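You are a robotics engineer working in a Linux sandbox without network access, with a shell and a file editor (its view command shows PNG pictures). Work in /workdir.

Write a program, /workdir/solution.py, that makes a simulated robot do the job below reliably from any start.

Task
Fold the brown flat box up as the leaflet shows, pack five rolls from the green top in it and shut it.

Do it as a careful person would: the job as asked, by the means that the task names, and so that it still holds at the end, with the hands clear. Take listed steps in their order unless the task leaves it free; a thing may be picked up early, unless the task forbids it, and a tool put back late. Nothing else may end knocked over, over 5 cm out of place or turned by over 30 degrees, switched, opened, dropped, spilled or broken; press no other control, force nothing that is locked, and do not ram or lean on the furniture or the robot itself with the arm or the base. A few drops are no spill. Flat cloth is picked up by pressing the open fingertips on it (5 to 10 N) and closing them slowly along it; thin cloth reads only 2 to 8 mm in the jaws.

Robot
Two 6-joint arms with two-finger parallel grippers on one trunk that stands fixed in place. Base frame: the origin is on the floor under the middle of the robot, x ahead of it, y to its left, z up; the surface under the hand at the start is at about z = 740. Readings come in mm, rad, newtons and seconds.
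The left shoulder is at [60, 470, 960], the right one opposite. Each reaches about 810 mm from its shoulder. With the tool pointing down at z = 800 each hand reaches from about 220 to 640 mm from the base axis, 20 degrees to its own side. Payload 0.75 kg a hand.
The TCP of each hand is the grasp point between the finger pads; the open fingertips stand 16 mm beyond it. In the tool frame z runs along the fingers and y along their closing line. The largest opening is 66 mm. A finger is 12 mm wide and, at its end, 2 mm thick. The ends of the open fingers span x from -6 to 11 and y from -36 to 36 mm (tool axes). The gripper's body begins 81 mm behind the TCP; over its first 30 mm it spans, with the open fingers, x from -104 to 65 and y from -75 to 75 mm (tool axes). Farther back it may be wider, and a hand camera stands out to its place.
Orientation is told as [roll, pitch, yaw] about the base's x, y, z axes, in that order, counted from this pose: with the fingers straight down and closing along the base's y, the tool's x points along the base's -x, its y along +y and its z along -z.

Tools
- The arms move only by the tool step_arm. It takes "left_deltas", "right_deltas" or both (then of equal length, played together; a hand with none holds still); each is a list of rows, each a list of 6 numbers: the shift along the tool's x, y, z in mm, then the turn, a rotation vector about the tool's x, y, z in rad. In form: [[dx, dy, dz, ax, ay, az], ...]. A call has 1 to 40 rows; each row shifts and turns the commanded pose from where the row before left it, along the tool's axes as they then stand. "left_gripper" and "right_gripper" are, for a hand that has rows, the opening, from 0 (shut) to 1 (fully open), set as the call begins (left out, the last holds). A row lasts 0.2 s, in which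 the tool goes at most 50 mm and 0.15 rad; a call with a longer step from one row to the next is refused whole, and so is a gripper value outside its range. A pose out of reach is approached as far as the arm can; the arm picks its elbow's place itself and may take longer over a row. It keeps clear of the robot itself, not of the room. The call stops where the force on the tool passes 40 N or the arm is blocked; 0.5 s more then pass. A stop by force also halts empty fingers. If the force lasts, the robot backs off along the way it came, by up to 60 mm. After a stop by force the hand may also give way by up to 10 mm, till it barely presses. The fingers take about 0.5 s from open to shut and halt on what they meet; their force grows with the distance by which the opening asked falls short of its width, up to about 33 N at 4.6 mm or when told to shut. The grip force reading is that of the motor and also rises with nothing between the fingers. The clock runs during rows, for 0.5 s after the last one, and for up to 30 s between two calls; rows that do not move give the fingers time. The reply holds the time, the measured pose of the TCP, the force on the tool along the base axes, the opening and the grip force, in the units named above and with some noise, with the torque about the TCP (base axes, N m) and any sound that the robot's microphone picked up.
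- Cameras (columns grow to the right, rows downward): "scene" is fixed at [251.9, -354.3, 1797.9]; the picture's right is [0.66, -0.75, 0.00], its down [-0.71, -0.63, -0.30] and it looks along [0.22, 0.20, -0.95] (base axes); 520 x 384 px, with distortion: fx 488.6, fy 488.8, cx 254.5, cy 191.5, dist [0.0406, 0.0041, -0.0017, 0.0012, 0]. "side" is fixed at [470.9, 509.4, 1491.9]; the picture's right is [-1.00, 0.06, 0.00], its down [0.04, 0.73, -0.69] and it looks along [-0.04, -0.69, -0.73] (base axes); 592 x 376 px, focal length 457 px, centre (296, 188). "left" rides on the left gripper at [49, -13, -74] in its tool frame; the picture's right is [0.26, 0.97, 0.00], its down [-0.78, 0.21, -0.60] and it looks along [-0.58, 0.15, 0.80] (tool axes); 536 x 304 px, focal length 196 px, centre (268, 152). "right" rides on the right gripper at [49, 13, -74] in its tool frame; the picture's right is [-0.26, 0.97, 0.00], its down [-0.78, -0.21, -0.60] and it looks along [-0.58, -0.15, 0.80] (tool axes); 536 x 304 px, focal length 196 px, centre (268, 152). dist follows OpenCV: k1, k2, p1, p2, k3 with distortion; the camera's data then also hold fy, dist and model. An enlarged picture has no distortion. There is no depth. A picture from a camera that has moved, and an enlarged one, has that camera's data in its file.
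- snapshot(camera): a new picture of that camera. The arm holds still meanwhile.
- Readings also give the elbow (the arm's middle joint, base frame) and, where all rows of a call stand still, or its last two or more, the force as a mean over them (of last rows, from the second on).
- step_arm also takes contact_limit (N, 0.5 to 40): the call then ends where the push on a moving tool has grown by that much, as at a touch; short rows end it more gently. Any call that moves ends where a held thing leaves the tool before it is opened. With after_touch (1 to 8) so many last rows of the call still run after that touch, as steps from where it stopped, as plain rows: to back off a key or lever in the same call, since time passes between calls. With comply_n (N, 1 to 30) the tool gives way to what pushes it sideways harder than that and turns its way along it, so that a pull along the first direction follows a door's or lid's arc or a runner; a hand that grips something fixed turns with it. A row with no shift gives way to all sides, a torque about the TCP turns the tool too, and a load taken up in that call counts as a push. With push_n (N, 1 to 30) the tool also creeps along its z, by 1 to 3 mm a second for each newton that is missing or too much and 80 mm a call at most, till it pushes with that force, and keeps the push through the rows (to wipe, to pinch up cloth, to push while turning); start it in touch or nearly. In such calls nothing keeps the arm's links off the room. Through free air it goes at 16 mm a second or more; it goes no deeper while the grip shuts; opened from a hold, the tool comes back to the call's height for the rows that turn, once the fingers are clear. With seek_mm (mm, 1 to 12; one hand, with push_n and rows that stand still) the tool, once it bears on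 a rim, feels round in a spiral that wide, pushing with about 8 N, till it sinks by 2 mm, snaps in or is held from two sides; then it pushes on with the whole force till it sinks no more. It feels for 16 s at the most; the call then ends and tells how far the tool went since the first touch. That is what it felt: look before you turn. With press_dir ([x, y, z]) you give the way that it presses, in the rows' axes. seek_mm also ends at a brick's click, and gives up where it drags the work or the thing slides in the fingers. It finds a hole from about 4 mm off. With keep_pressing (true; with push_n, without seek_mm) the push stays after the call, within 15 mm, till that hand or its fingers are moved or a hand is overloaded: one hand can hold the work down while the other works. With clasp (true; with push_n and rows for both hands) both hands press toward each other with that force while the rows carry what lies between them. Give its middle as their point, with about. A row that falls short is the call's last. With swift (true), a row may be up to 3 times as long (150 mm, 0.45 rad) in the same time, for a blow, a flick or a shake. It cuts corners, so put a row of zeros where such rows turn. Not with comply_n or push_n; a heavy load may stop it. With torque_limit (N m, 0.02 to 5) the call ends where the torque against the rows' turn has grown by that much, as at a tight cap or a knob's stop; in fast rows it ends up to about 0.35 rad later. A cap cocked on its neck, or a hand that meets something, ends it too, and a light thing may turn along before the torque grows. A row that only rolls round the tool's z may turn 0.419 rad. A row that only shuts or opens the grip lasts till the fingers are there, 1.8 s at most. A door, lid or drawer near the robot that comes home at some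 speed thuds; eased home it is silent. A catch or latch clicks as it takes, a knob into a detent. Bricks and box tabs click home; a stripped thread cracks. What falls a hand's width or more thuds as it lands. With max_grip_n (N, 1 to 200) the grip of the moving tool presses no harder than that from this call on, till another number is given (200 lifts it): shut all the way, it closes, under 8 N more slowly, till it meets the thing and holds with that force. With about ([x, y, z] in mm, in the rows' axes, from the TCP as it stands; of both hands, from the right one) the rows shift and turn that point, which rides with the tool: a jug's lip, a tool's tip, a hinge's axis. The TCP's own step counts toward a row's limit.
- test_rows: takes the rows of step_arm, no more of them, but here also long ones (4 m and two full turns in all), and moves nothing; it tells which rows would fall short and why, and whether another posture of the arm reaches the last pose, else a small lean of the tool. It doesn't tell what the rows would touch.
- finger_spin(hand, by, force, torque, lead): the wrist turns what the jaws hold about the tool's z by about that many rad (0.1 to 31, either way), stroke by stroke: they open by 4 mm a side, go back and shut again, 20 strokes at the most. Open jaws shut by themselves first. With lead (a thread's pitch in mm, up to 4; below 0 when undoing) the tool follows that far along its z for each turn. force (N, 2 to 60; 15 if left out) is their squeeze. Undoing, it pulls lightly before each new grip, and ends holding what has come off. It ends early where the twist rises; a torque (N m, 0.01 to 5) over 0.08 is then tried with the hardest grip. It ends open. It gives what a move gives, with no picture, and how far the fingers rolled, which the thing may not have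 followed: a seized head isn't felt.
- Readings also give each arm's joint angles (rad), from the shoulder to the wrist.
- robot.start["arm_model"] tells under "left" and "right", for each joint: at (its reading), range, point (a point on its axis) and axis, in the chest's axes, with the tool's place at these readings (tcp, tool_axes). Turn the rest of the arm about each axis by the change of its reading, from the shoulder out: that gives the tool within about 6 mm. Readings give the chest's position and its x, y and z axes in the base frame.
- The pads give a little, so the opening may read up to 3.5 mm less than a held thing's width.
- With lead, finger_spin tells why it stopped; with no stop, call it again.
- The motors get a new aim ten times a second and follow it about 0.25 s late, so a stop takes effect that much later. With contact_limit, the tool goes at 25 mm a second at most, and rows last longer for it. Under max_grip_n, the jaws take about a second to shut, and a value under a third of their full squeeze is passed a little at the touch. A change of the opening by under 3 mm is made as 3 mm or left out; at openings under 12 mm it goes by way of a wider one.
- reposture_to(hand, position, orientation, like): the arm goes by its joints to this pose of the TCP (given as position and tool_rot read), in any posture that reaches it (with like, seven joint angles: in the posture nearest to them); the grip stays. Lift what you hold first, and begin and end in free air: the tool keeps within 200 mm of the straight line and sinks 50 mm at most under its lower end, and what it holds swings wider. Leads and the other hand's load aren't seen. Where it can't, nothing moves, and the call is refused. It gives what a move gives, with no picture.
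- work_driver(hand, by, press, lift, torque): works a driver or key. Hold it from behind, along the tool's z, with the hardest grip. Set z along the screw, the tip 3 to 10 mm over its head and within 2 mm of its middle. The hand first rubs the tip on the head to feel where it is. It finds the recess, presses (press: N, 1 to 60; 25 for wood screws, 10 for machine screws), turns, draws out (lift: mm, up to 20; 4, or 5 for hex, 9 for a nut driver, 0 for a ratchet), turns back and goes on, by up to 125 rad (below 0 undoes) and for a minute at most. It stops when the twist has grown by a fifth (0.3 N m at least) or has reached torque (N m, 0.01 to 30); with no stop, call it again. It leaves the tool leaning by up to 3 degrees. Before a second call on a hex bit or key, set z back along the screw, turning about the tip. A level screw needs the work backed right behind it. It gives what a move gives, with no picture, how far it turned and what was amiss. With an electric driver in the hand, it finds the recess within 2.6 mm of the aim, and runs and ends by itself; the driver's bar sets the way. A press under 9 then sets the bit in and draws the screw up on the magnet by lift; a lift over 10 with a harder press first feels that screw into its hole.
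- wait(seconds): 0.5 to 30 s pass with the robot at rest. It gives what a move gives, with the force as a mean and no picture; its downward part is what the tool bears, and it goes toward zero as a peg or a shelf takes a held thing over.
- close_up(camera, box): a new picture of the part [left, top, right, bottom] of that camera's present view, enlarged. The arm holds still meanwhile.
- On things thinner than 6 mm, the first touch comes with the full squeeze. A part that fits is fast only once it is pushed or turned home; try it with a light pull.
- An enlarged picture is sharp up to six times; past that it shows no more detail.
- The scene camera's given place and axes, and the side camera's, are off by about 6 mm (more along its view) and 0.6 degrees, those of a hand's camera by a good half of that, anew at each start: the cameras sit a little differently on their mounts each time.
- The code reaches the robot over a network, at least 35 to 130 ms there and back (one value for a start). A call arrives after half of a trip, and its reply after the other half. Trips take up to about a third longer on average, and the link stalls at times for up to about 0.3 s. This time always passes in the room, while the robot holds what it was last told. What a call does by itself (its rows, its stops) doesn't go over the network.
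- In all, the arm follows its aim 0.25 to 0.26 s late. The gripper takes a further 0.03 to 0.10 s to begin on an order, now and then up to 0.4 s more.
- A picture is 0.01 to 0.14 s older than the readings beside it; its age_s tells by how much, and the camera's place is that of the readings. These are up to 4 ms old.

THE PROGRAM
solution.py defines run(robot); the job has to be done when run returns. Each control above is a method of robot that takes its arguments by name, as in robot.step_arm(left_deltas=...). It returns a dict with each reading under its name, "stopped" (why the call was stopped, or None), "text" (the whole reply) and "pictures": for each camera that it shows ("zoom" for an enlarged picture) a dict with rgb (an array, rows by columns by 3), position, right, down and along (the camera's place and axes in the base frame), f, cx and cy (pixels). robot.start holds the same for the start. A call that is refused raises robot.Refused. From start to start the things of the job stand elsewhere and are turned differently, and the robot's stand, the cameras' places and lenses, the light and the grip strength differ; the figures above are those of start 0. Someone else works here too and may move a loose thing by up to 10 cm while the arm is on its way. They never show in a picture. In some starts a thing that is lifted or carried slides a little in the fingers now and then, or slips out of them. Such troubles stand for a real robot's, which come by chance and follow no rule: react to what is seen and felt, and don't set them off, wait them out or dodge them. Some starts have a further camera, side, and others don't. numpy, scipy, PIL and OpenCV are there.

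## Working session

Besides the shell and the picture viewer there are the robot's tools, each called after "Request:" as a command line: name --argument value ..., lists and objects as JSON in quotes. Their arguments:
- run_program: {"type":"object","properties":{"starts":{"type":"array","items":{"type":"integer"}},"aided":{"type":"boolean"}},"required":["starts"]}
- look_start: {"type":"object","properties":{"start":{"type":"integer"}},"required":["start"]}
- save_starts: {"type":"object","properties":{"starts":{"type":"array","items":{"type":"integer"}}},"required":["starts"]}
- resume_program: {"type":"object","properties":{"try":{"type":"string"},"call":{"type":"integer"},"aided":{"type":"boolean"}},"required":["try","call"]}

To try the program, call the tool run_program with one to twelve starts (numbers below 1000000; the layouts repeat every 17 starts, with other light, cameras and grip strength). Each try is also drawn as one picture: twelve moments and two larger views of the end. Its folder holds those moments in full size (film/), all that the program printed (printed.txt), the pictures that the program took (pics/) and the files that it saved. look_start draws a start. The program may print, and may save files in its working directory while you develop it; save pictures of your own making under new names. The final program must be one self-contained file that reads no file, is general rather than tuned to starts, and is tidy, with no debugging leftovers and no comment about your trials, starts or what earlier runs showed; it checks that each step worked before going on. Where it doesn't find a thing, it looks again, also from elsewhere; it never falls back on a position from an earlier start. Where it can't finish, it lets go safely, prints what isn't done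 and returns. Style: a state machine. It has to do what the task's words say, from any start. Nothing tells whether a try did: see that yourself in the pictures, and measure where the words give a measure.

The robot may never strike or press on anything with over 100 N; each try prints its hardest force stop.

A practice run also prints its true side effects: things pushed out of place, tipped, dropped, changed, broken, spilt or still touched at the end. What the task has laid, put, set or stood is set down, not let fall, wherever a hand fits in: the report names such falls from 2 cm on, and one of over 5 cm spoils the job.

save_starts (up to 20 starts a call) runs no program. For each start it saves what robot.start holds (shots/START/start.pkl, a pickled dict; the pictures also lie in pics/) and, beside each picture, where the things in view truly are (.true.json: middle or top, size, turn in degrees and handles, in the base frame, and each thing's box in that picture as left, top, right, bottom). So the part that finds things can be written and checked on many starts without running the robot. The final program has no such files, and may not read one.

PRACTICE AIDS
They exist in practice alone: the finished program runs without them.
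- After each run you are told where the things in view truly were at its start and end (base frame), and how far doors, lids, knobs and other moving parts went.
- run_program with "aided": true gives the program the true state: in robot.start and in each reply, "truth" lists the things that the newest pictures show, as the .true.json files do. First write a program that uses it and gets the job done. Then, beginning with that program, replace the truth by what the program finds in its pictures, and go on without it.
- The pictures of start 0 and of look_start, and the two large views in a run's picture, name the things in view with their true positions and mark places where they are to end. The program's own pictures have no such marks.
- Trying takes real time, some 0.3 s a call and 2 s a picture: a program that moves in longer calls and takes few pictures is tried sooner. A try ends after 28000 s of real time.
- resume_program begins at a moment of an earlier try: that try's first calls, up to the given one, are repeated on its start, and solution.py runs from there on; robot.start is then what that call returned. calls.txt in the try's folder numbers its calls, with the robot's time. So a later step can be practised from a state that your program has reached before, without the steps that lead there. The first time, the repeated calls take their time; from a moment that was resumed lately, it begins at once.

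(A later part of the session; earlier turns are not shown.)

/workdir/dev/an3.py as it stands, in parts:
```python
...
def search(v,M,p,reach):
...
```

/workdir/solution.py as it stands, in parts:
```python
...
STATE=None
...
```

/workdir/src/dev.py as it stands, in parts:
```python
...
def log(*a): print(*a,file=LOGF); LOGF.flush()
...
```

```bash
cd /workdir; cat > passes.py <<'E'
import sys,re
# passes.py RUN_DIR STATE KEY : per pass: max fold, look result, box
d,state,keys=sys.argv[1],sys.argv[2],sys.argv[3:]
on=False; mx={}; out=[]
for l in open(f'/workdir/runs/{d}/log.txt'):
    if 'MARK' in l: on=f'MARK {state}.' in l; continue
    if not on: continue
    for k in keys:
        m=re.search(rf'\| .*\b{k}=(-?\d+)',l)
        if m: mx[k]=max(mx.get(k,-99),int(m.group(1))); mx['last'+k]=int(m.group(1))
    if 'stop;' in l: out.append('stop')
    if 'SEE' in l and ('fold_flap' in l or 'fold_ear' in l):
        if len([k for k in keys if k in mx]) and any(mx.get(k,0)>mx.get('last'+k,0)+8 for k in keys) or 'FAIL' in l:
            out.append(l.split()[0]+('FAIL' if 'FAIL' in l else '')+' max '+' '.join(f'{k}{mx[k]}' for k in keys if mx.get(k,0)>mx.get('last'+k,0)+8)+' -> '+' '.join(re.findall(rf'\b(?:{"|".join(keys)})=\S+',l)))
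        mx={}
print(d,state,'; '.join(out))
E
for s in 0 15; do python3 passes.py 070_start$s lid_flaps NW FW tuck; done;  python3 passes.py 069_start2 lid_flaps NW FW tuck; for s in 0 1 3 4 5 7 15; do python3 passes.py 070_start$s near_side NS;  python3 passes.py 070_start$s far_side FS; python3 passes.py 070_start$s ears NFE FFE FBE NBE;  python3 passes.py 070_start$s lip rim inner; done
```

```text
070_start0 lid_flaps stop; 439 max NW65 -> NW=30/30; 462 max NW155 -> NW=91/83; 482 max FW22 -> FW=12/13; 500 max FW63 -> FW=30/31; 521 max FW105 -> FW=52/52; 543 max FW166 -> FW=90/89; stop; 564 max tuck60 -> tuck=27/27; stop; 586 max tuck124 -> tuck=67/67
070_start15 lid_flaps 462 max NW61 -> NW=28/28; 483 max NW159 -> NW=88/87; 503 max FW22 -> FW=9/10; 520 max FW55 -> FW=22/24; 543 max FW91 -> FW=43/44; 563 max FW160 -> FW=88/87; stop; 584 max tuck60 -> tuck=27/27; 602 max tuck135 -> tuck=69/69
069_start2 lid_flaps stop; stop; 417 max NW65 -> NW=29/30; 440 max NW152 -> NW=84/82; 460 max NW165 -> NW=91/91; 480 max FW24 -> FW=13/13; stop; 499 max FW57 -> FW=27/28; 520 max FW109 -> FW=50/50; stop; stop; 544 max FW164 -> FW=96/95; stop; 565 max tuck60 -> tuck=25/28; 585 max tuck126 -> tuck=65/65
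070_start0 near_side 106 max NS56 -> NS=24/24; stop; 126FAIL max NS88 -> NS=41/46; 145 max NS139 -> NS=75/75
070_start0 far_side 174 max FS21 -> FS=5/8; stop; 193 max FS59 -> FS=26/27; stop; 213 max FS75 -> FS=39/38; 234 max FS139 -> FS=75/74
070_start0 ears stop; 253 max NFE118 -> NFE=67/65; 270 max FFE114 -> FFE=60/59; stop; stop; 290 max FBE119 -> FBE=65/66; stop; 309 max NBE115 -> NBE=64/63
070_start0 lip 329 max rim36 inner15 -> rim=11/13; stop; 348 max rim48 inner14 -> rim=20/22
070_start1 near_side stop; 128 max NS58 -> NS=27/25; stop; 148 max NS94 -> NS=38/37; 169 max NS138 -> NS=75/75
070_start1 far_side 197 max FS20 -> FS=9/10; stop; 216 max FS58 -> FS=31/27; 239 max FS92 -> FS=47/45; 260 max FS142 -> FS=76/75
070_start1 ears 262FAIL max  -> NFE=1/-0; 262FAIL max  -> NFE=1/-0; 285FAIL max NFE106 -> NFE=58/55 NBE=3/-0; stop; 302 max NFE140 -> NFE=76/78; 329 max FFE105 -> FFE=59/55; stop; 348 max FBE110 -> FFE=58/54 FBE=59/60; 366 max NBE109 -> NBE=59/57
070_start1 lip stop; 387 max rim32 inner16 -> rim=14/11; stop; 405 max rim45 inner17 -> rim=24/20 inner=-1/2
070_start3 near_side stop; 81 max NS54 -> NS=24/24; stop; 101 max NS69 -> NS=36/35; stop; 125 max NS138 -> NS=74/74
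070_start3 far_side 153 max FS20 -> FS=4/6; stop; 170 max FS56 -> FS=24/26; stop; 190 max FS81 -> FS=42/40; 211 max FS136 -> FS=73/72
070_start3 ears 229 max NFE116 -> NFE=57/58; stop; 248 max FFE114 -> FFE=62/62; stop; stop; 268 max FBE112 -> FBE=60/62; stop; 288 max NBE116 -> NBE=0/60; 304 max NBE113 -> NBE=60/62
070_start3 lip 333 max rim21 inner14 -> rim=11/7; stop; 351 max rim35 inner17 -> rim=19/13 inner=-2/2; stop; 370 max rim40 inner16 -> rim=21/17 inner=-2/3
070_start4 near_side stop; 95 max NS56 -> NS=22/25; stop; 114 max NS91 -> NS=47/48; 135 max NS143 -> NS=75/75
070_start4 far_side 163 max FS20 -> FS=9/9; stop; 182 max FS58 -> FS=23/28; 200 max FS90 -> FS=45/44; 221 max FS140 -> FS=76/74
070_start4 ears 239 max NFE113 -> NFE=59/57; 257 max FFE106 -> FFE=57/55; 274 max FBE120 -> FBE=60/62; 292 max NBE120 -> NFE=59/56 NBE=65/63
070_start4 lip 312 max rim37 inner15 -> rim=13/14; stop; 329 max rim50 inner14 -> rim=22/23
070_start5 near_side stop; 139 max NS56 -> NS=23/24; 158 max NS95 -> NS=46/46; 178 max NS138 -> NS=74/74
070_start5 far_side 207 max FS20 -> FS=7/8; stop; 226 max FS58 -> FS=30/26; stop; 250FAIL max FS127 -> FS=78/70; 269 max FS145 -> FS=81/80
070_start5 ears 296 max NFE113 -> NFE=63/58; 314FAIL max FFE96 -> FFE=58/50 NFE=63/57; 314FAIL max  -> FFE=58/50 NFE=63/57; 346 max FFE130 -> FFE=68/69 NFE=61/57; 364 max FBE111 -> FBE=58/58; stop; 382 max NBE108 -> NFE=61/56 NBE=58/60
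070_start5 lip stop; 403 max rim30 inner17 -> rim=12/10; stop; 422 max rim40 inner18 -> rim=17/16 inner=0/3
070_start7 near_side stop; 230 max NS49 -> NS=21/21; stop; 248 max NS67 -> NS=33/33; 271 max NS138 -> NS=75/74
070_start7 far_side 300 max FS36 -> FS=13/12; stop; 319 max FS67 -> FS=35/29; 342 max FS138 -> FS=75/74
070_start7 ears 360 max NFE98 -> NFE=60/49; stop; 387FAIL max FFE100 -> FFE=58/54 NFE=61/49; 387FAIL max  -> FFE=58/54 NFE=61/49; 418 max NFE133 -> NFE=71/72; 436FAIL max FBE74 -> FBE=58/37; 436FAIL max  -> FBE=58/37; 468FAIL max FBE121 -> FBE=71/64; 468FAIL max  -> FBE=71/64; stop; 501 max NBE115 -> NFE=78/70 NBE=62/63
070_start7 lip stop; 522 max rim34 inner15 -> rim=12/12; stop; 541 max rim42 -> rim=18/18
070_start15 near_side stop; 97 max NS54 -> NS=23/24; 116 max NS82 -> NS=32/31; 139 max NS138 -> NS=74/73
070_start15 far_side 168 max FS20 -> FS=6/8; stop; 187 max FS58 -> FS=27/26; stop; 207 max FS75 -> FS=41/39; 228 max FS139 -> FS=75/74
070_start15 ears 246 max NFE119 -> NFE=66/63; 273 max FFE104 -> FFE=73/54 NFE=67/62; 291 max FBE113 -> FFE=73/54 FBE=58/60; 308 max NBE117 -> NFE=67/62 NBE=63/62
070_start15 lip 312FAIL max  -> rim=7/-0; 312FAIL max  -> rim=7/-0; 321FAIL max  -> rim=7/-0; 321FAIL max  -> rim=7/-0; 330FAIL max  -> rim=6/-0; 330FAIL max  -> rim=6/-0; stop; 355 max rim29 inner19 -> rim=12/9 inner=-1/3; stop; 374 max rim33 inner29 -> rim=19/13 inner=0/10
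```

```bash
cd /workdir; cat lk.py; cat tmp/t4.py; grep -h "SEE.*FAIL" runs/070_start{0,1,5,7,15}/log.txt | grep -v "look_at_front\|bring" | cut -c1-170
```

```text
"""offline access to recorded looks"""
import sys,glob,pickle,os
sys.path.insert(0,'/workdir/tmp')
from sol import *
np.set_printoptions(linewidth=200,suppress=True,precision=1)
def looks(pattern):
    for f in sorted(glob.glob(f'/workdir/runs/{pattern}/looks.pkl')):
        with open(f,'rb') as h:
            while True:
                try: d=pickle.load(h)
                except EOFError: break
                d['run']=f.split('/')[-2]; yield d
def view_of(d):
    p=dict(d['picture']); p['rgb']=np.ascontiguousarray(cv2.imdecode(p['rgb'],1)[:,:,::-1])
    v=View(d['name'],p); v.joints,v.mount,v.rgb=d['joints'],d['mount'],p['rgb']
    w=World(); w.x,w.cov=d['x'].copy(),d['cov'].copy(); v.pose=w.camera(v)
    if 'hidden' in d: v.hidden=np.unpackbits(d['hidden'])[:v.hidden.size].reshape(v.hidden.shape)
    elif d['name']!='scene': v.hide(v.pose@inverse(v.mount),{'pin':50,'bring':40}.get(d['where'].split(':')[0],66))
    return v,w
def draw(v,w,gain=1.3,scale=1.5,colour=(0,0,255)):
    im=cv2.resize(np.clip(v.rgb[:,:,::-1]*gain,0,255).astype(np.uint8),None,fx=scale,fy=scale,interpolation=cv2.INTER_CUBIC)
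    if w is not None:
        im[cv2.resize(v.hidden,im.shape[1::-1])>0,0]=150
        fr=panel_frames(w.folds()); B=w.box_in(v)
        for n in PANELS:
            for p in edges_in_view(v,n,B@fr[n])[1]: cv2.circle(im,tuple(int(c) for c in (p+0.5)*scale),1,colour,-1)
    return im
def sheet(ims,cols=2,name='/workdir/tmp/m.png'):
    h,w=ims[0].shape[:2]; ims=[cv2.resize(i,(w,h)) for i in ims]
    while len(ims)%cols: ims.append(np.zeros_like(ims[0]))
    cv2.imwrite(name,np.vstack([np.hstack(ims[i:i+cols]) for i in range(0,len(ims),cols)]))
if __name__=='__main__':
    ims=[]
    for a in sys.argv[1:]:
        run,ns=a.split(':')
        for d in looks(run.replace('/','_start')):
            if str(d['n']) in ns.split(','):
                v,w=view_of(d); w.x=d['after']; im=draw(v,None if os.environ.get('RAW') else w,float(os.environ.get('GAIN',1.3)),1.3); cv2.putText(im,f"{d['run']} {d['n']}",(5,15),0,0.5,(0,255,255)); ims.append(im)
    sheet(ims,2 if len(ims)>1 else 1)
import sys,time; sys.path.insert(0,'/workdir')
from lk import *
pat=sys.argv[1]; mode=sys.argv[2] if len(sys.argv)>2 else 'bad'
n=bad=0; t0=time.time(); rms=[]; rat=[]
for d in looks(pat):
    if d['reach']!=12 or (len(sys.argv)>3 and sys.argv[3] not in d['where']): continue
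    v,w=view_of(d); ok=w.see(v,d['options']) or w.see(v,d['options'],40); tr=d['truth']; f=w.folds()
    errs={k:(round(f[k]),round(tr[k])) for k in HINGES if k in tr and abs(f[k]-tr[k])>4 and (not d['options'] or k in d['options'][0])}
    n+=1; bad+=bool(errs) or not ok
    s=v,w.box_in(v),panel_frames(f)
    if ok:
        o=Outline(*s,2,PANELS); m=o.misfit(*s[1:]); e=edge_support(*s); rms.append((np.median(abs(m)),o.count)); rat.append((round(e[1]/e[0],2),d['run'],d['n'],d['where']))
    if mode=='all' or errs or not ok: print(d['run'],d['n'],d['where'],ok,f'sup {edge_support(*s).round()} clash {outline_clash(*s):.2f}',(w.x-d['after'])[:2],errs)
print(n,'looks',bad,'bad',round(time.time()-t0),'s; median misfit, count',np.mean(rms,0)*(100,1))
print(*sorted(rat)[-5:],np.median([r[0] for r in rat])*100,sep="\n")
126 SEE right fold_flap:1432 FAIL clash 0.82 0.3s box 453 -230 20.5 err [-30.4   2.8   4.5] NS=41/46
262 SEE right fold_ear:1450 FAIL clash 0.10 0.3s box 389 -249 -2.9 err [-7.1 -5.8 -0.9] NFE=1/-0
262 SEE right fold_ear:1450 FAIL clash 0.10 0.3s box 389 -249 -2.9 err [-7.1 -5.8 -0.9] NFE=1/-0
285 SEE right fold_ear:1450 FAIL clash 0.72 0.3s box 389 -248 -3.2 err [ 6.8 13.7  7.8] NFE=58/55 NBE=3/-0
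476 SEE scene locate:1287 FAIL clash 0.65 0.1s box 392 -104 -1.5 err [ 2.  -3.  -2.5] 
477 SEE scene recover:1872 FAIL clash 0.66 0.9s box 392 -104 -1.5 err [ 2.  -3.  -2.5] 
490 SEE scene locate:1287 FAIL clash 0.57 0.2s box 416 -132 0.0 err [-2.  1.  0.] 
545 SEE scene locate:1287 FAIL clash 0.63 0.2s box 428 -140 0.5 err [-3.  -6.  -1.5] 
588 SEE right roll_lip_over:1544 FAIL clash 0.86 0.1s box 422 -115 -0.4 err [-5.4 20.1  2.6] front=90/57 rim=62/55 inner=20/47 FS=89/79 FFE=90/81 NS=89/79 NFE=90/81
588 SEE right roll_lip_over:1544 FAIL clash 0.86 0.1s box 422 -115 -0.4 err [-5.4 20.1  2.6] front=90/57 rim=62/55 inner=20/47 FS=89/79 FFE=90/81 NS=89/79 NFE=90/81
595 SEE scene locate:1287 FAIL clash 0.66 0.2s box 424 -136 -3.4 err [-2.  -2.  -0.4] NBE=59/56
250 SEE right fold_flap:1432 FAIL clash 0.87 0.3s box 399 -254 -2.9 err [15.  -6.5  1.1] FS=78/70
314 SEE right fold_ear:1450 FAIL clash 0.91 0.3s box 424 -258 -0.2 err [-32.6  38.3 -22.2] FFE=58/50 NFE=63/57
314 SEE right fold_ear:1450 FAIL clash 0.91 0.3s box 424 -258 -0.2 err [-32.6  38.3 -22.2] FFE=58/50 NFE=63/57
542 SEE scene locate:1287 FAIL clash 0.40 0.2s box 416 -156 2.2 err [ 1.  -1.   0.2] 
607 SEE scene locate:1287 FAIL clash 0.52 0.2s box 428 -120 -1.6 err [-3.   1.   0.4] 
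387 SEE right fold_ear:1450 FAIL clash 0.87 0.2s box 424 -254 -0.3 err [-25.4  37.3 -19.3] FFE=58/54 NFE=61/49
387 SEE right fold_ear:1450 FAIL clash 0.87 0.2s box 424 -254 -0.3 err [-25.4  37.3 -19.3] FFE=58/54 NFE=61/49
436 SEE right fold_ear:1450 FAIL clash 0.95 0.2s box 416 -263 -2.4 err [-50.6 -55.3  26.6] FBE=58/37
436 SEE right fold_ear:1450 FAIL clash 0.95 0.2s box 416 -263 -2.4 err [-50.6 -55.3  26.6] FBE=58/37
468 SEE right fold_ear:1450 FAIL clash 0.89 0.2s box 422 -250 -0.2 err [-22.6 -40.2  13.8] FBE=71/64
468 SEE right fold_ear:1450 FAIL clash 0.89 0.3s box 422 -250 -0.2 err [-22.6 -40.2  13.8] FBE=71/64
312 SEE right fold_flap:1437 FAIL clash 0.41 0.1s box 437 -266 3.0 err [ 3.5 -3.1  0. ] rim=7/-0 FFE=71/53 NFE=67/62
312 SEE right fold_flap:1437 FAIL clash 0.41 0.1s box 437 -266 3.0 err [ 3.5 -3.1  0. ] rim=7/-0 FFE=71/53 NFE=67/62
321 SEE right fold_flap:1437 FAIL clash 0.36 0.1s box 437 -266 3.0 err [ 4.1 -2.7  0. ] rim=7/-0 FFE=67/53 NFE=67/62
321 SEE right fold_flap:1437 FAIL clash 0.36 0.1s box 437 -266 3.0 err [ 4.1 -2.7  0. ] rim=7/-0 FFE=67/53 NFE=67/62
330 SEE right fold_flap:1437 FAIL clash 0.44 0.1s box 437 -266 3.0 err [ 4.1 -2.6  0. ] rim=6/-0 FFE=64/53 NFE=67/62
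330 SEE right fold_flap:1437 FAIL clash 0.44 0.1s box 437 -266 3.0 err [ 4.1 -2.6  0. ] rim=6/-0 FFE=64/53 NFE=67/62
825 SEE left check:1839 FAIL clash 1.00 0.6s box 390 16 0.0 err [ 20.1 317.5  -1. ] rim=77/82 back=89/40 lid=88/50 tuck=91/70 NW=90/87
825 SEE left check:1839 FAIL clash 1.00 0.6s box 390 16 0.0 err [ 20.1 317.5  -1. ] rim=77/82 back=89/40 lid=88/50 tuck=91/70 NW=90/87
829 SEE scene locate:1287 FAIL clash 0.63 0.1s box 372 -412 -3.0 err [   2. -111.   -4.] back=89/40 lid=88/50 tuck=91/70 NW=90/87
830 SEE scene recover:1872 FAIL clash 0.66 0.9s box 372 -412 -3.0 err [   2. -111.   -4.] back=89/40 lid=88/50 tuck=91/70 NW=90/87
830 SEE scene recover:1872 FAIL clash 0.66 0.4s box 372 -412 -3.0 err [   2. -111.   -4.] back=89/40 lid=88/50 tuck=91/70 NW=90/87
832 SEE right look_at_lid:1778 FAIL clash 0.89 1.0s box 372 -412 -3.0 err [   2. -111.   -4.] back=89/40 lid=88/50 tuck=91/70 NW=90/87
832 SEE right look_at_lid:1778 FAIL clash 0.89 1.1s box 372 -412 -3.0 err [   2. -111.   -4.] back=89/40 lid=88/50 tuck=91/70 NW=90/87
```

```bash
cd /workdir; python3 lk.py 070/1:262 070/5:314 070/7:387,436,468 070/15:273,312 070/0:462
```

```text
(no output)
```

View /workdir/tmp/m.png

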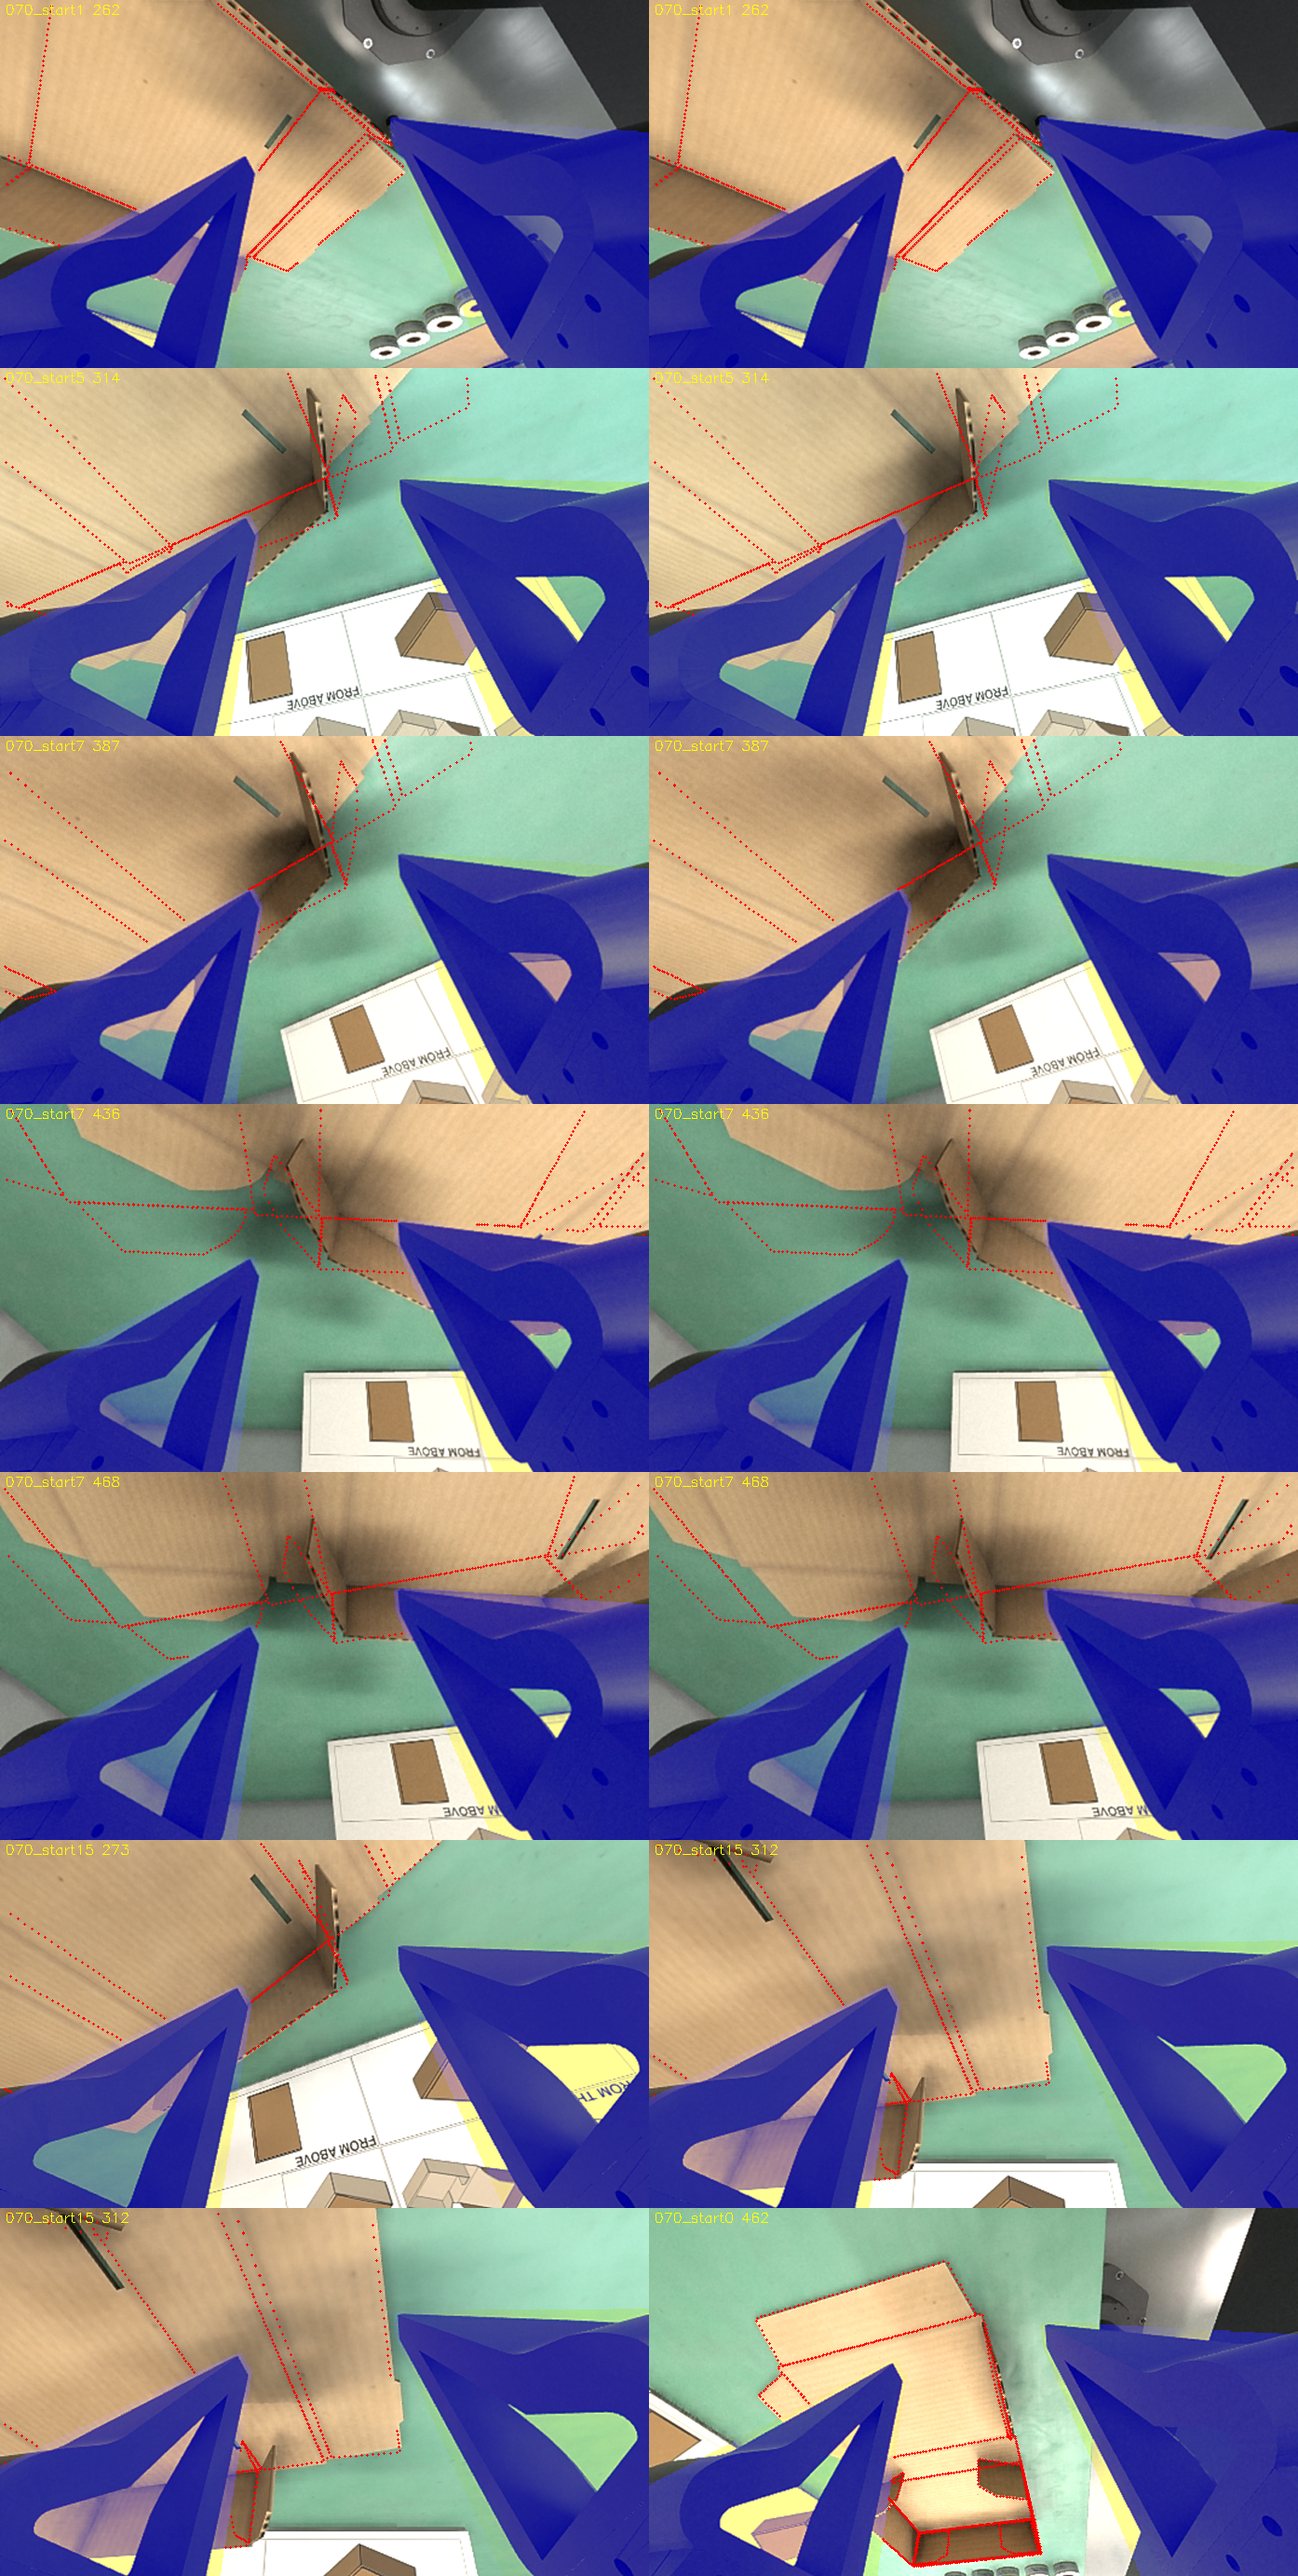

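```bash
cd /workdir; for d in runs/0[3-6]*; do n=$(grep -c "sweep_ear" $d/log.txt 2>/dev/null); [ "${n:-0}" -gt 0 ] && echo -n "$(basename $d):$n "; done; echo; for d in $(for d in runs/0[3-6]*; do grep -l "sweep_ear.* L[0-9]" $d/log.txt 2>/dev/null; done | tail -3); do echo "## $d"; grep -E "sweep_ear|SETBACK| pin:" $d | sed -E 's/ [0-9]+s / /; s/ w[0-9]+ g[0-9]+//' | cut -c1-150 | head -24; done
```

```text
065_start1:16 069_start2:14 
```

```bash
cd /workdir; grep -E "MARK|sweep_ear|SETBACK| pin:" runs/065_start1/log.txt | sed -E 's/ [0-9]+s / /; s/ w[0-9]+ g[0-9]+//' | cut -c1-150 | tail -24; ls dev | head -40; for d in runs/0[2-6]*; do echo -n "$(basename $d):$(grep -oE ' [a-z_]*ear[a-z_]*:' $d/log.txt 2>/dev/null | sort -u | tr -d '\n ') "; done | tr ' ' '\n' | grep ':.' | tr '\n' ' '
```

```text
288 pin:1185 L1 tip 3,41,15 miss 3,-4,3 F14,-16,-8 | FS=75 NS=76 box 419 -110 0 [stops so far: 1, the hardest at 40 N]
289 pin:1187 L6 tip -1,44,4 miss -1,-1,1 F8,-10,21 | FS=75 NS=76 box 417 -107 0 [stops so far: 1, the hardest at 40 N]
290 sweep_ear:1285 R19 tip -142,-121,73 miss 1,-1,1 F3,-0,4 | FS=75 NS=76 box 417 -107 0 [stops so far: 1, the hardest at 40 N]
291 SEE right sweep_ear:1286 ok clash 0.10 0.2s box 411 -110 -0.7 err [-5.5 -3.2 -0.7] 
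292 sweep_ear:1287 R4 tip -142,-120,23 miss -0,0,1 F-3,-5,6 | FS=75 NS=76 box 417 -106 0 [stops so far: 1, the hardest at 40 N]
293 sweep_ear:1288 R24 tip -67,-110,19 miss 15,-71,-3 F6,2,-2 | NBE=33 NS=92 box 434 -88 3 [stopped: stopped in row 15 (right hand): the force on the 
!!! SETBACK back_ears stopped in row 15 (right hand): the force on the tool passed its limit at 40 N (the readings are from after the stop); the comma
=== MARK back_ears.300 real 219
311 pin:1183 L20 tip 19,41,149 miss 19,-4,62 F-11,15,0 | FS=75 NBE=18 box 421 -108 1 [stops so far: 2, the hardest at 40 N]
312 SEE left pin:1184 ok clash 0.21 0.2s box 414 -110 0.8 err [-6.9 -2.4 -0.2] 
313 pin:1185 L4 tip 21,29,75 miss 21,-16,62 F-9,12,4 | FS=75 NS=76 box 421 -108 1 [stops so far: 2, the hardest at 40 N]
314 pin:1185 L2 tip 8,34,33 miss 8,-11,21 F-0,0,3 | FS=75 NS=76 box 421 -108 1 [stops so far: 2, the hardest at 40 N]
315 pin:1187 L6 tip 2,47,13 miss 2,2,9 F3,-2,4 | FS=75 NS=76 box 421 -108 1 [stops so far: 2, the hardest at 40 N]
316 sweep_ear:1285 R19 tip -125,-126,74 miss 1,-0,2 F2,-0,5 | FS=75 NBE=18 NS=76 box 421 -108 1 [stops so far: 2, the hardest at 40 N]
317 SEE right sweep_ear:1286 ok clash 0.04 0.2s box 415 -112 0.9 err [-5.7 -4.  -0.1] 
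318 sweep_ear:1287 R4 tip -126,-125,22 miss 0,0,-0 F1,1,5 | NBE=18 NS=76 box 421 -108 1 [stops so far: 2, the hardest at 40 N]
319 sweep_ear:1288 R23 tip -80,-40,23 miss 2,-1,1 F10,6,-6 | FS=74 NBE=21 NS=76 box 469 -27 2 [stops so far: 2, the hardest at 40 N]
320 sweep_ear:1289 R1 tip -85,-38,23 miss 2,-1,1 F11,5,-6 | FS=74 NBE=18 NS=76 box 469 -27 2 [stops so far: 2, the hardest at 40 N]
321 sweep_ear:1291 R10 tip -65,-100,73 miss 1,-0,1 F-2,1,-7 | FS=74 NBE=18 NS=75 box 469 -27 2 [stops so far: 2, the hardest at 40 N]
322 sweep_ear:1285 R8 tip 131,-123,64 miss -6,-3,-8 F-13,-4,3 | NBE=18 NS=75 box 469 -27 2 [stops so far: 2, the hardest at 40 N]
323 SEE right sweep_ear:1286 FAIL clash 0.90 0.0s box 415 -112 0.9 err [-53.7 -85.   -1.1] NBE=86/18
324 sweep_ear:1287 R8 tip 136,-121,31 miss -0,-0,9 F-33,-12,8 | FS=74 NBE=18 NS=75 box 468 -25 3 [stops so far: 2, the hardest at 40 N]
325 sweep_ear:1287 R1 tip 139,-120,33 miss 2,0,11 F16,5,-1 | FS=74 NBE=18 NS=75 box 468 -25 3 [stopped: stopped in row 1 (right hand): the force on th
!!! SETBACK back_ears the right hand fell short of a pose send:782 <- settle:814 <- move:807 <- sweep_ear:1287 <- back_ears:1513
an1.py
an2.py
an3.py
an4.py
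arm.py
b.sh
build.py
dbg.py
e1.py
e10.py
e11.py
e12.py
e13.py
e14.py
e15.py
e16.py
e17.py
e18.py
e19.py
e2.py
e20.py
e21.py
e22.py
e23.py
e24.py
e25.py
e26.py
e27.py
e28.py
e29.py
e3.py
e4.py
e5.py
e6.py
e7.py
e8.py
e9.py
ear.py
fold0.py
fold1.py
062_start2:clear: 062_start5:clear: 063_start2:near_side: 063_start5:near_side: 064_start2:near_side: 064_start5:clear: 064_start7:near_side: 065_start1:back_ears:sweep_ear: 065_start7:clear:near_side: 067_start1:clear:ears:fold_ear: 067_start2:fold_ear: 068_start1:near_side: 068_start11:clear: 068_start2:fold_ear: 068_start5:clear: 068_start7:clear: 068_start8:fold_ear: 069_start2:sweep_ear: 
```

```bash
cd /workdir; f(){ echo "## $1"; awk -v a=$2 -v b=$3 '$1>=a && $1<=b' runs/$1/log.txt | sed -E 's/ [0-9]+s / /; s/ (NFE|NBE|NS)=-?[0-9/]+//g' | cut -c1-120; }; f 070_start7 373 386; f 070_start7 421 435; f 070_start0 257 269
```

```text
## 070_start7
373 fold:1133 R1 tip 104,82,62 miss -1,0,-1 w66 g0 F3,2,5 | FS=73 box 428 -249 0 
374 fold:1133 R1 tip 103,82,58 miss -2,0,-5 w66 g0 F-16,-9,1 | FS=73 box 428 -249 0 
375 fold:1134 R8 tip 105,83,4 miss -0,1,1 w66 g0 F7,6,21 | FS=73 box 428 -249 0 
376 fold:1140 R5 tip 92,92,5 miss -0,1,2 w63 g0 F11,9,7 | FFE=17 FS=88 box 428 -249 0 
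377 fold:1140 R4 tip 80,88,4 miss 0,2,1 w45 g0 F12,10,6 | FFE=36 FS=80 box 425 -268 6 
378 fold:1140 R4 tip 75,77,3 miss -2,3,1 w21 g0 F11,11,5 | FFE=62 FS=76 box 433 -281 11 
379 fold:1140 R3 tip 78,66,3 miss -1,2,2 w2 g21 F-0,0,4 | FFE=100 FS=75 box 448 -285 19 [stopped: stopped in row 3 (righ
380 fold:1140 R1 tip 79,66,2 miss -0,2,1 w2 g21 F-12,-3,15 | FFE=100 FS=75 box 448 -285 20 
381 fold:1140 R1 tip 79,66,2 miss -0,2,1 w2 g20 F-12,-3,15 | FFE=100 FS=75 box 448 -285 20 
382 fold:1140 R2 tip 78,68,3 miss 1,-2,1 w14 g0 F14,9,4 | FFE=80 FS=73 box 449 -287 20 
383 fold:1140 R3 tip 80,71,3 miss 3,-8,1 w33 g1 F-12,-9,10 | FFE=56 FS=73 box 449 -290 19 
384 fold:1140 R3 tip 84,76,3 miss 3,-11,0 w51 g2 F-3,-8,18 | FFE=54 FS=73 box 449 -293 19 
385 fold:1141 R6 tip 83,89,83 miss 2,1,4 w50 g0 F1,-0,-6 | FFE=54 FS=73 box 449 -291 19 
386 fold_ear:1450 R8 tip 88,76,101 miss 1,0,3 w66 g0 F2,1,-6 | FFE=54 FS=73 box 449 -291 19 
## 070_start7
421 fold_ear:1454 R1 tip 106,-77,69 miss -1,4,0 w66 g0 F1,1,4 | FFE=53 FS=73 box 422 -259 -3 
422 SEE right fold_ear:1455 ok clash 0.03 0.1s box 416 -263 -2.4 err [-5.6 -4.3  0.6] 
423 fold:1133 R1 tip 105,-78,63 miss -1,3,-0 w66 g0 F2,0,4 | FFE=53 FS=73 box 422 -259 -3 
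424 fold:1133 R1 tip 105,-78,62 miss -1,2,-1 w66 g0 F3,1,3 | FFE=53 FS=73 box 422 -259 -3 
425 fold:1134 R8 tip 105,-79,4 miss -2,2,1 w66 g0 F1,2,17 | FFE=53 FS=73 box 422 -259 -3 
426 fold:1140 R5 tip 92,-89,5 miss -2,1,1 w63 g1 F7,6,6 | FBE=15 FFE=53 FS=91 box 422 -259 -3 
427 fold:1140 R5 tip 80,-91,4 miss 0,-5,1 w45 g0 F9,-1,8 | FBE=47 FFE=53 FS=90 box 420 -257 -3 
428 fold:1140 R4 tip 76,-79,3 miss -1,-6,1 w20 g0 F-10,-9,19 | FBE=58 FFE=53 FS=85 box 434 -230 -11 
429 fold:1140 R3 tip 78,-62,2 miss -1,2,1 w8 g9 F-10,-4,17 | FBE=74 FFE=53 FS=85 box 470 -208 -29 
430 fold:1140 R1 tip 78,-62,2 miss -1,2,1 w8 g9 F-9,-5,16 | FBE=74 FFE=53 FS=85 box 471 -208 -30 
431 fold:1140 R2 tip 77,-67,3 miss -0,3,1 w15 g2 F13,5,5 | FBE=62 FFE=53 FS=83 box 470 -208 -30 
432 fold:1140 R3 tip 76,-76,4 miss -1,3,1 w33 g1 F12,8,4 | FBE=44 FFE=53 FS=76 box 468 -209 -29 
433 fold:1140 R3 tip 80,-83,4 miss -1,5,1 w50 g1 F11,8,7 | FBE=37 FFE=53 FS=74 box 467 -207 -29 
434 fold:1141 R6 tip 80,-86,80 miss -1,2,1 w49 g0 F-1,0,-7 | FBE=37 FFE=53 FS=74 box 467 -208 -29 
435 fold_ear:1450 R8 tip 86,-74,97 miss -3,1,-1 w66 g0 F-11,-4,1 | FBE=37 FFE=53 FS=74 box 467 -208 -29 
## 070_start0
257 SEE right fold_ear:1455 ok clash 0.02 0.1s box 396 -250 -2.0 err [-3.8 -1.8 -0. ] 
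258 fold:1133 R1 tip 105,82,63 miss -0,-0,-0 w66 g0 F2,1,4 | FS=74 box 400 -248 -2 
259 fold:1134 R8 tip 105,82,4 miss -1,-0,2 w66 g1 F7,5,21 | FS=74 box 400 -248 -2 
260 fold:1140 R5 tip 92,92,5 miss -1,0,2 w63 g1 F6,3,10 | FFE=16 FS=90 box 401 -248 -2 
261 fold:1140 R4 tip 78,88,5 miss -1,2,2 w46 g0 F12,10,6 | FFE=52 FS=92 box 402 -248 -1 
262 fold:1140 R3 tip 74,77,4 miss -3,3,2 w21 g0 F12,10,8 | FFE=87 FS=86 box 401 -248 -1 
263 fold:1140 R3 tip 77,66,3 miss -2,2,2 w2 g33 F-7,-2,16 | FFE=113 FS=82 box 405 -253 2 
264 fold:1140 R1 tip 77,66,3 miss -2,2,2 w2 g33 F-11,-5,18 | FFE=114 FS=82 box 406 -254 2 
265 fold:1140 R2 tip 77,69,3 miss -0,-1,2 w15 g0 F13,9,7 | FFE=96 FS=78 box 407 -256 2 
266 fold:1140 R3 tip 79,73,4 miss 2,-6,1 w33 g2 F-11,-12,18 | FFE=75 FS=73 box 408 -258 2 
267 fold:1140 R3 tip 84,80,4 miss 3,-8,1 w50 g3 F-12,-14,20 | FFE=59 FS=73 box 408 -259 1 
268 fold:1141 R6 tip 81,88,77 miss 1,0,-2 w49 g0 F1,0,-7 | FFE=59 FS=73 box 408 -257 2 
269 fold_ear:1450 R8 tip 88,77,99 miss 1,1,1 w66 g0 F-2,0,-7 | FFE=59 FS=73 box 408 -257 2 
```

```bash
cd /workdir; f(){ echo "## $1"; awk -v a=$2 -v b=$3 '$1>=a && $1<=b' runs/$1/log.txt | sed -E 's/ [0-9]+s / /' | cut -c1-125; }; f 070_start7 46 84; awk '$1>84 && $1<232' runs/070_start7/log.txt | grep SEE | cut -c1-120 | awk 'NR%2'
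```

```text
## 070_start7
46 fold_flap:1432 R14 tip -94,-79,114 miss 0,1,3 w66 g0 F0,-11,0 |  box 447 -117 -42 
47 SEE right fold_flap:1432 ok clash 0.02 0.3s box 443 -123 -41.9 err [-3.8 -6.4  0.1] NS=-1/0
48 fold_flap:1436 R6 tip -130,-1,31 miss 1,-1,1 w66 g0 F-0,2,4 |  box 447 -117 -42 
49 SEE right fold_flap:1437 ok clash 0.05 0.1s box 444 -123 -41.9 err [-3.4 -5.8  0.1] 
50 land:1031 R1 tip -132,-2,30 miss 0,-2,0 w66 g0 F2,-10,3 |  box 447 -117 -42 
51 land:1031 R1 tip -133,1,32 miss -1,1,2 w66 g0 F3,-12,2 |  box 447 -117 -42 
52 land:1032 R2 tip -133,0,6 miss -1,0,1 w66 g0 F1,2,4 |  box 447 -117 -42 
53 land:1032 R1 tip -133,-0,5 miss -1,-0,-0 w66 g0 F-1,3,4 |  box 447 -117 -42 
54 land:1032 R1 tip -131,-1,4 miss 0,-1,-1 w66 g0 F2,-15,2 |  box 447 -117 -42 
55 land:1033 R4 tip -131,1,0 miss 0,1,1 w66 g0 F1,-4,20 |  box 447 -117 -42 
56 fold:1044 R1 tip -130,1,0 miss 2,1,1 w61 g8 F1,-4,20 |  box 447 -117 -42 
57 fold:1072 R13 tip -126,-3,9 miss -2,-3,0 w55 g0 F-3,14,10 |  box 447 -119 -41 
58 fold:1072 R9 tip -122,-5,15 miss -3,-5,-2 w52 g0 F-7,-9,22 |  box 447 -119 -41 
59 fold:1072 R6 tip -115,-6,20 miss -2,-6,-2 w51 g0 F-11,-9,27 |  box 448 -121 -41 
60 fold:1078 R1 tip -114,-1,22 miss 2,-1,0 w51 g0 F1,2,8 |  box 450 -120 -41 
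61 fold:1082 R3 tip -121,-0,19 miss 1,-0,3 w60 g0 F1,15,-3 |  box 451 -120 -41 
62 fold:1082 R3 tip -125,2,11 miss 1,2,3 w61 g0 F1,3,-4 |  box 452 -119 -41 
63 fold:1083 R5 tip -127,2,80 miss -1,2,4 w61 g0 F0,0,-7 |  box 452 -119 -41 
64 fold_flap:1432 R8 tip -95,-78,113 miss -1,2,1 w66 g0 F-0,14,-3 |  box 452 -119 -41 
65 SEE right fold_flap:1432 ok clash 0.01 0.3s box 448 -124 -41.2 err [-4.1 -5.5 -0.2] NS=-1/0
66 fold_flap:1436 R6 tip -132,-0,30 miss -0,-0,-0 w66 g0 F1,0,3 |  box 452 -119 -41 
67 SEE right fold_flap:1437 ok clash 0.04 0.1s box 448 -124 -41.2 err [-3.9 -5.4 -0.2] 
68 land:1031 R1 tip -134,-1,28 miss -2,-1,-2 w66 g0 F2,-15,2 |  box 452 -119 -41 
69 land:1031 R1 tip -134,1,30 miss -2,1,0 w66 g0 F-3,15,-6 |  box 452 -119 -41 
70 land:1032 R2 tip -133,-1,5 miss -2,-1,-0 w66 g0 F-0,3,3 |  box 452 -119 -41 
71 land:1032 R1 tip -133,-2,3 miss -1,-2,-2 w66 g0 F0,-14,3 |  box 452 -119 -41 
72 land:1032 R1 tip -132,1,7 miss -0,1,2 w66 g0 F-0,0,-6 |  box 452 -119 -41 
73 land:1033 R4 tip -131,3,1 miss 0,3,1 w66 g0 F1,-13,19 |  box 452 -119 -41 
74 fold:1044 R1 tip -130,3,0 miss 2,3,1 w61 g9 F2,-11,20 |  box 452 -119 -41 
75 fold:1072 R13 tip -126,-6,9 miss -1,-6,-0 w54 g0 F-2,12,14 |  box 451 -123 -40 
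76 fold:1072 R9 tip -122,-7,14 miss -3,-7,-2 w52 g0 F-9,-13,23 |  box 451 -124 -40 
77 fold:1072 R6 tip -117,-7,20 miss -4,-7,-2 w50 g0 F-14,-12,29 |  box 451 -124 -40 
78 fold:1078 R1 tip -115,-3,22 miss 3,-3,0 w50 g0 F1,3,7 |  box 453 -124 -40 
79 fold:1082 R3 tip -122,-1,19 miss 2,-1,3 w60 g0 F2,13,-1 |  box 455 -124 -40 
80 fold:1082 R3 tip -126,-1,11 miss 1,-1,3 w63 g0 F1,16,-2 |  box 455 -124 -41 
81 fold:1083 R5 tip -129,1,78 miss -1,1,3 w63 g0 F-0,1,-7 |  box 455 -124 -41 
82 fold_flap:1432 R8 tip -96,-79,112 miss -1,1,0 w66 g0 F0,14,-3 |  box 455 -124 -41 
83 SEE right fold_flap:1432 ok clash 0.01 0.3s box 451 -130 -40.3 err [-4.4 -5.6  0.7] NS=-1/0
84 fold_flap:1436 R6 tip -133,-0,28 miss -1,-0,-2 w66 g0 F0,2,4 |  box 455 -124 -41 
85 SEE right fold_flap:1437 ok clash 0.03 0.1s box 451 -130 -40.3 err [-4.4 -5.7  0.7] 
103 SEE right fold_flap:1437 ok clash 0.05 0.1s box 453 -136 -39.1 err [-4.9 -5.3 -0.1] 
121 SEE right fold_flap:1437 ok clash 0.04 0.1s box 457 -138 -39.2 err [-5.  -6.  -0.2] 
138 SEE right fold_flap:1437 ok clash 0.04 0.1s box 461 -140 -38.9 err [-5.3 -5.8  0.1] 
156 SEE right fold_flap:1437 ok clash 0.04 0.1s box 465 -142 -38.3 err [-4.6 -5.9 -0.3] 
174 SEE right fold_flap:1437 ok clash 0.02 0.1s box 470 -148 -37.1 err [-4.9 -6.  -0.1] 
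193 SEE scene recover:1872 ok clash 0.01 0.4s box 475 -153 -36.5 err [-5.2 -4.8 -0.5] 
197 SEE right fold_flap:1437 ok clash 0.02 0.1s box 475 -153 -36.4 err [-5.  -5.2 -0.4] 
215 SEE right fold_flap:1437 ok clash 0.02 0.1s box 475 -154 -36.2 err [-5.  -6.3 -0.2] 
```

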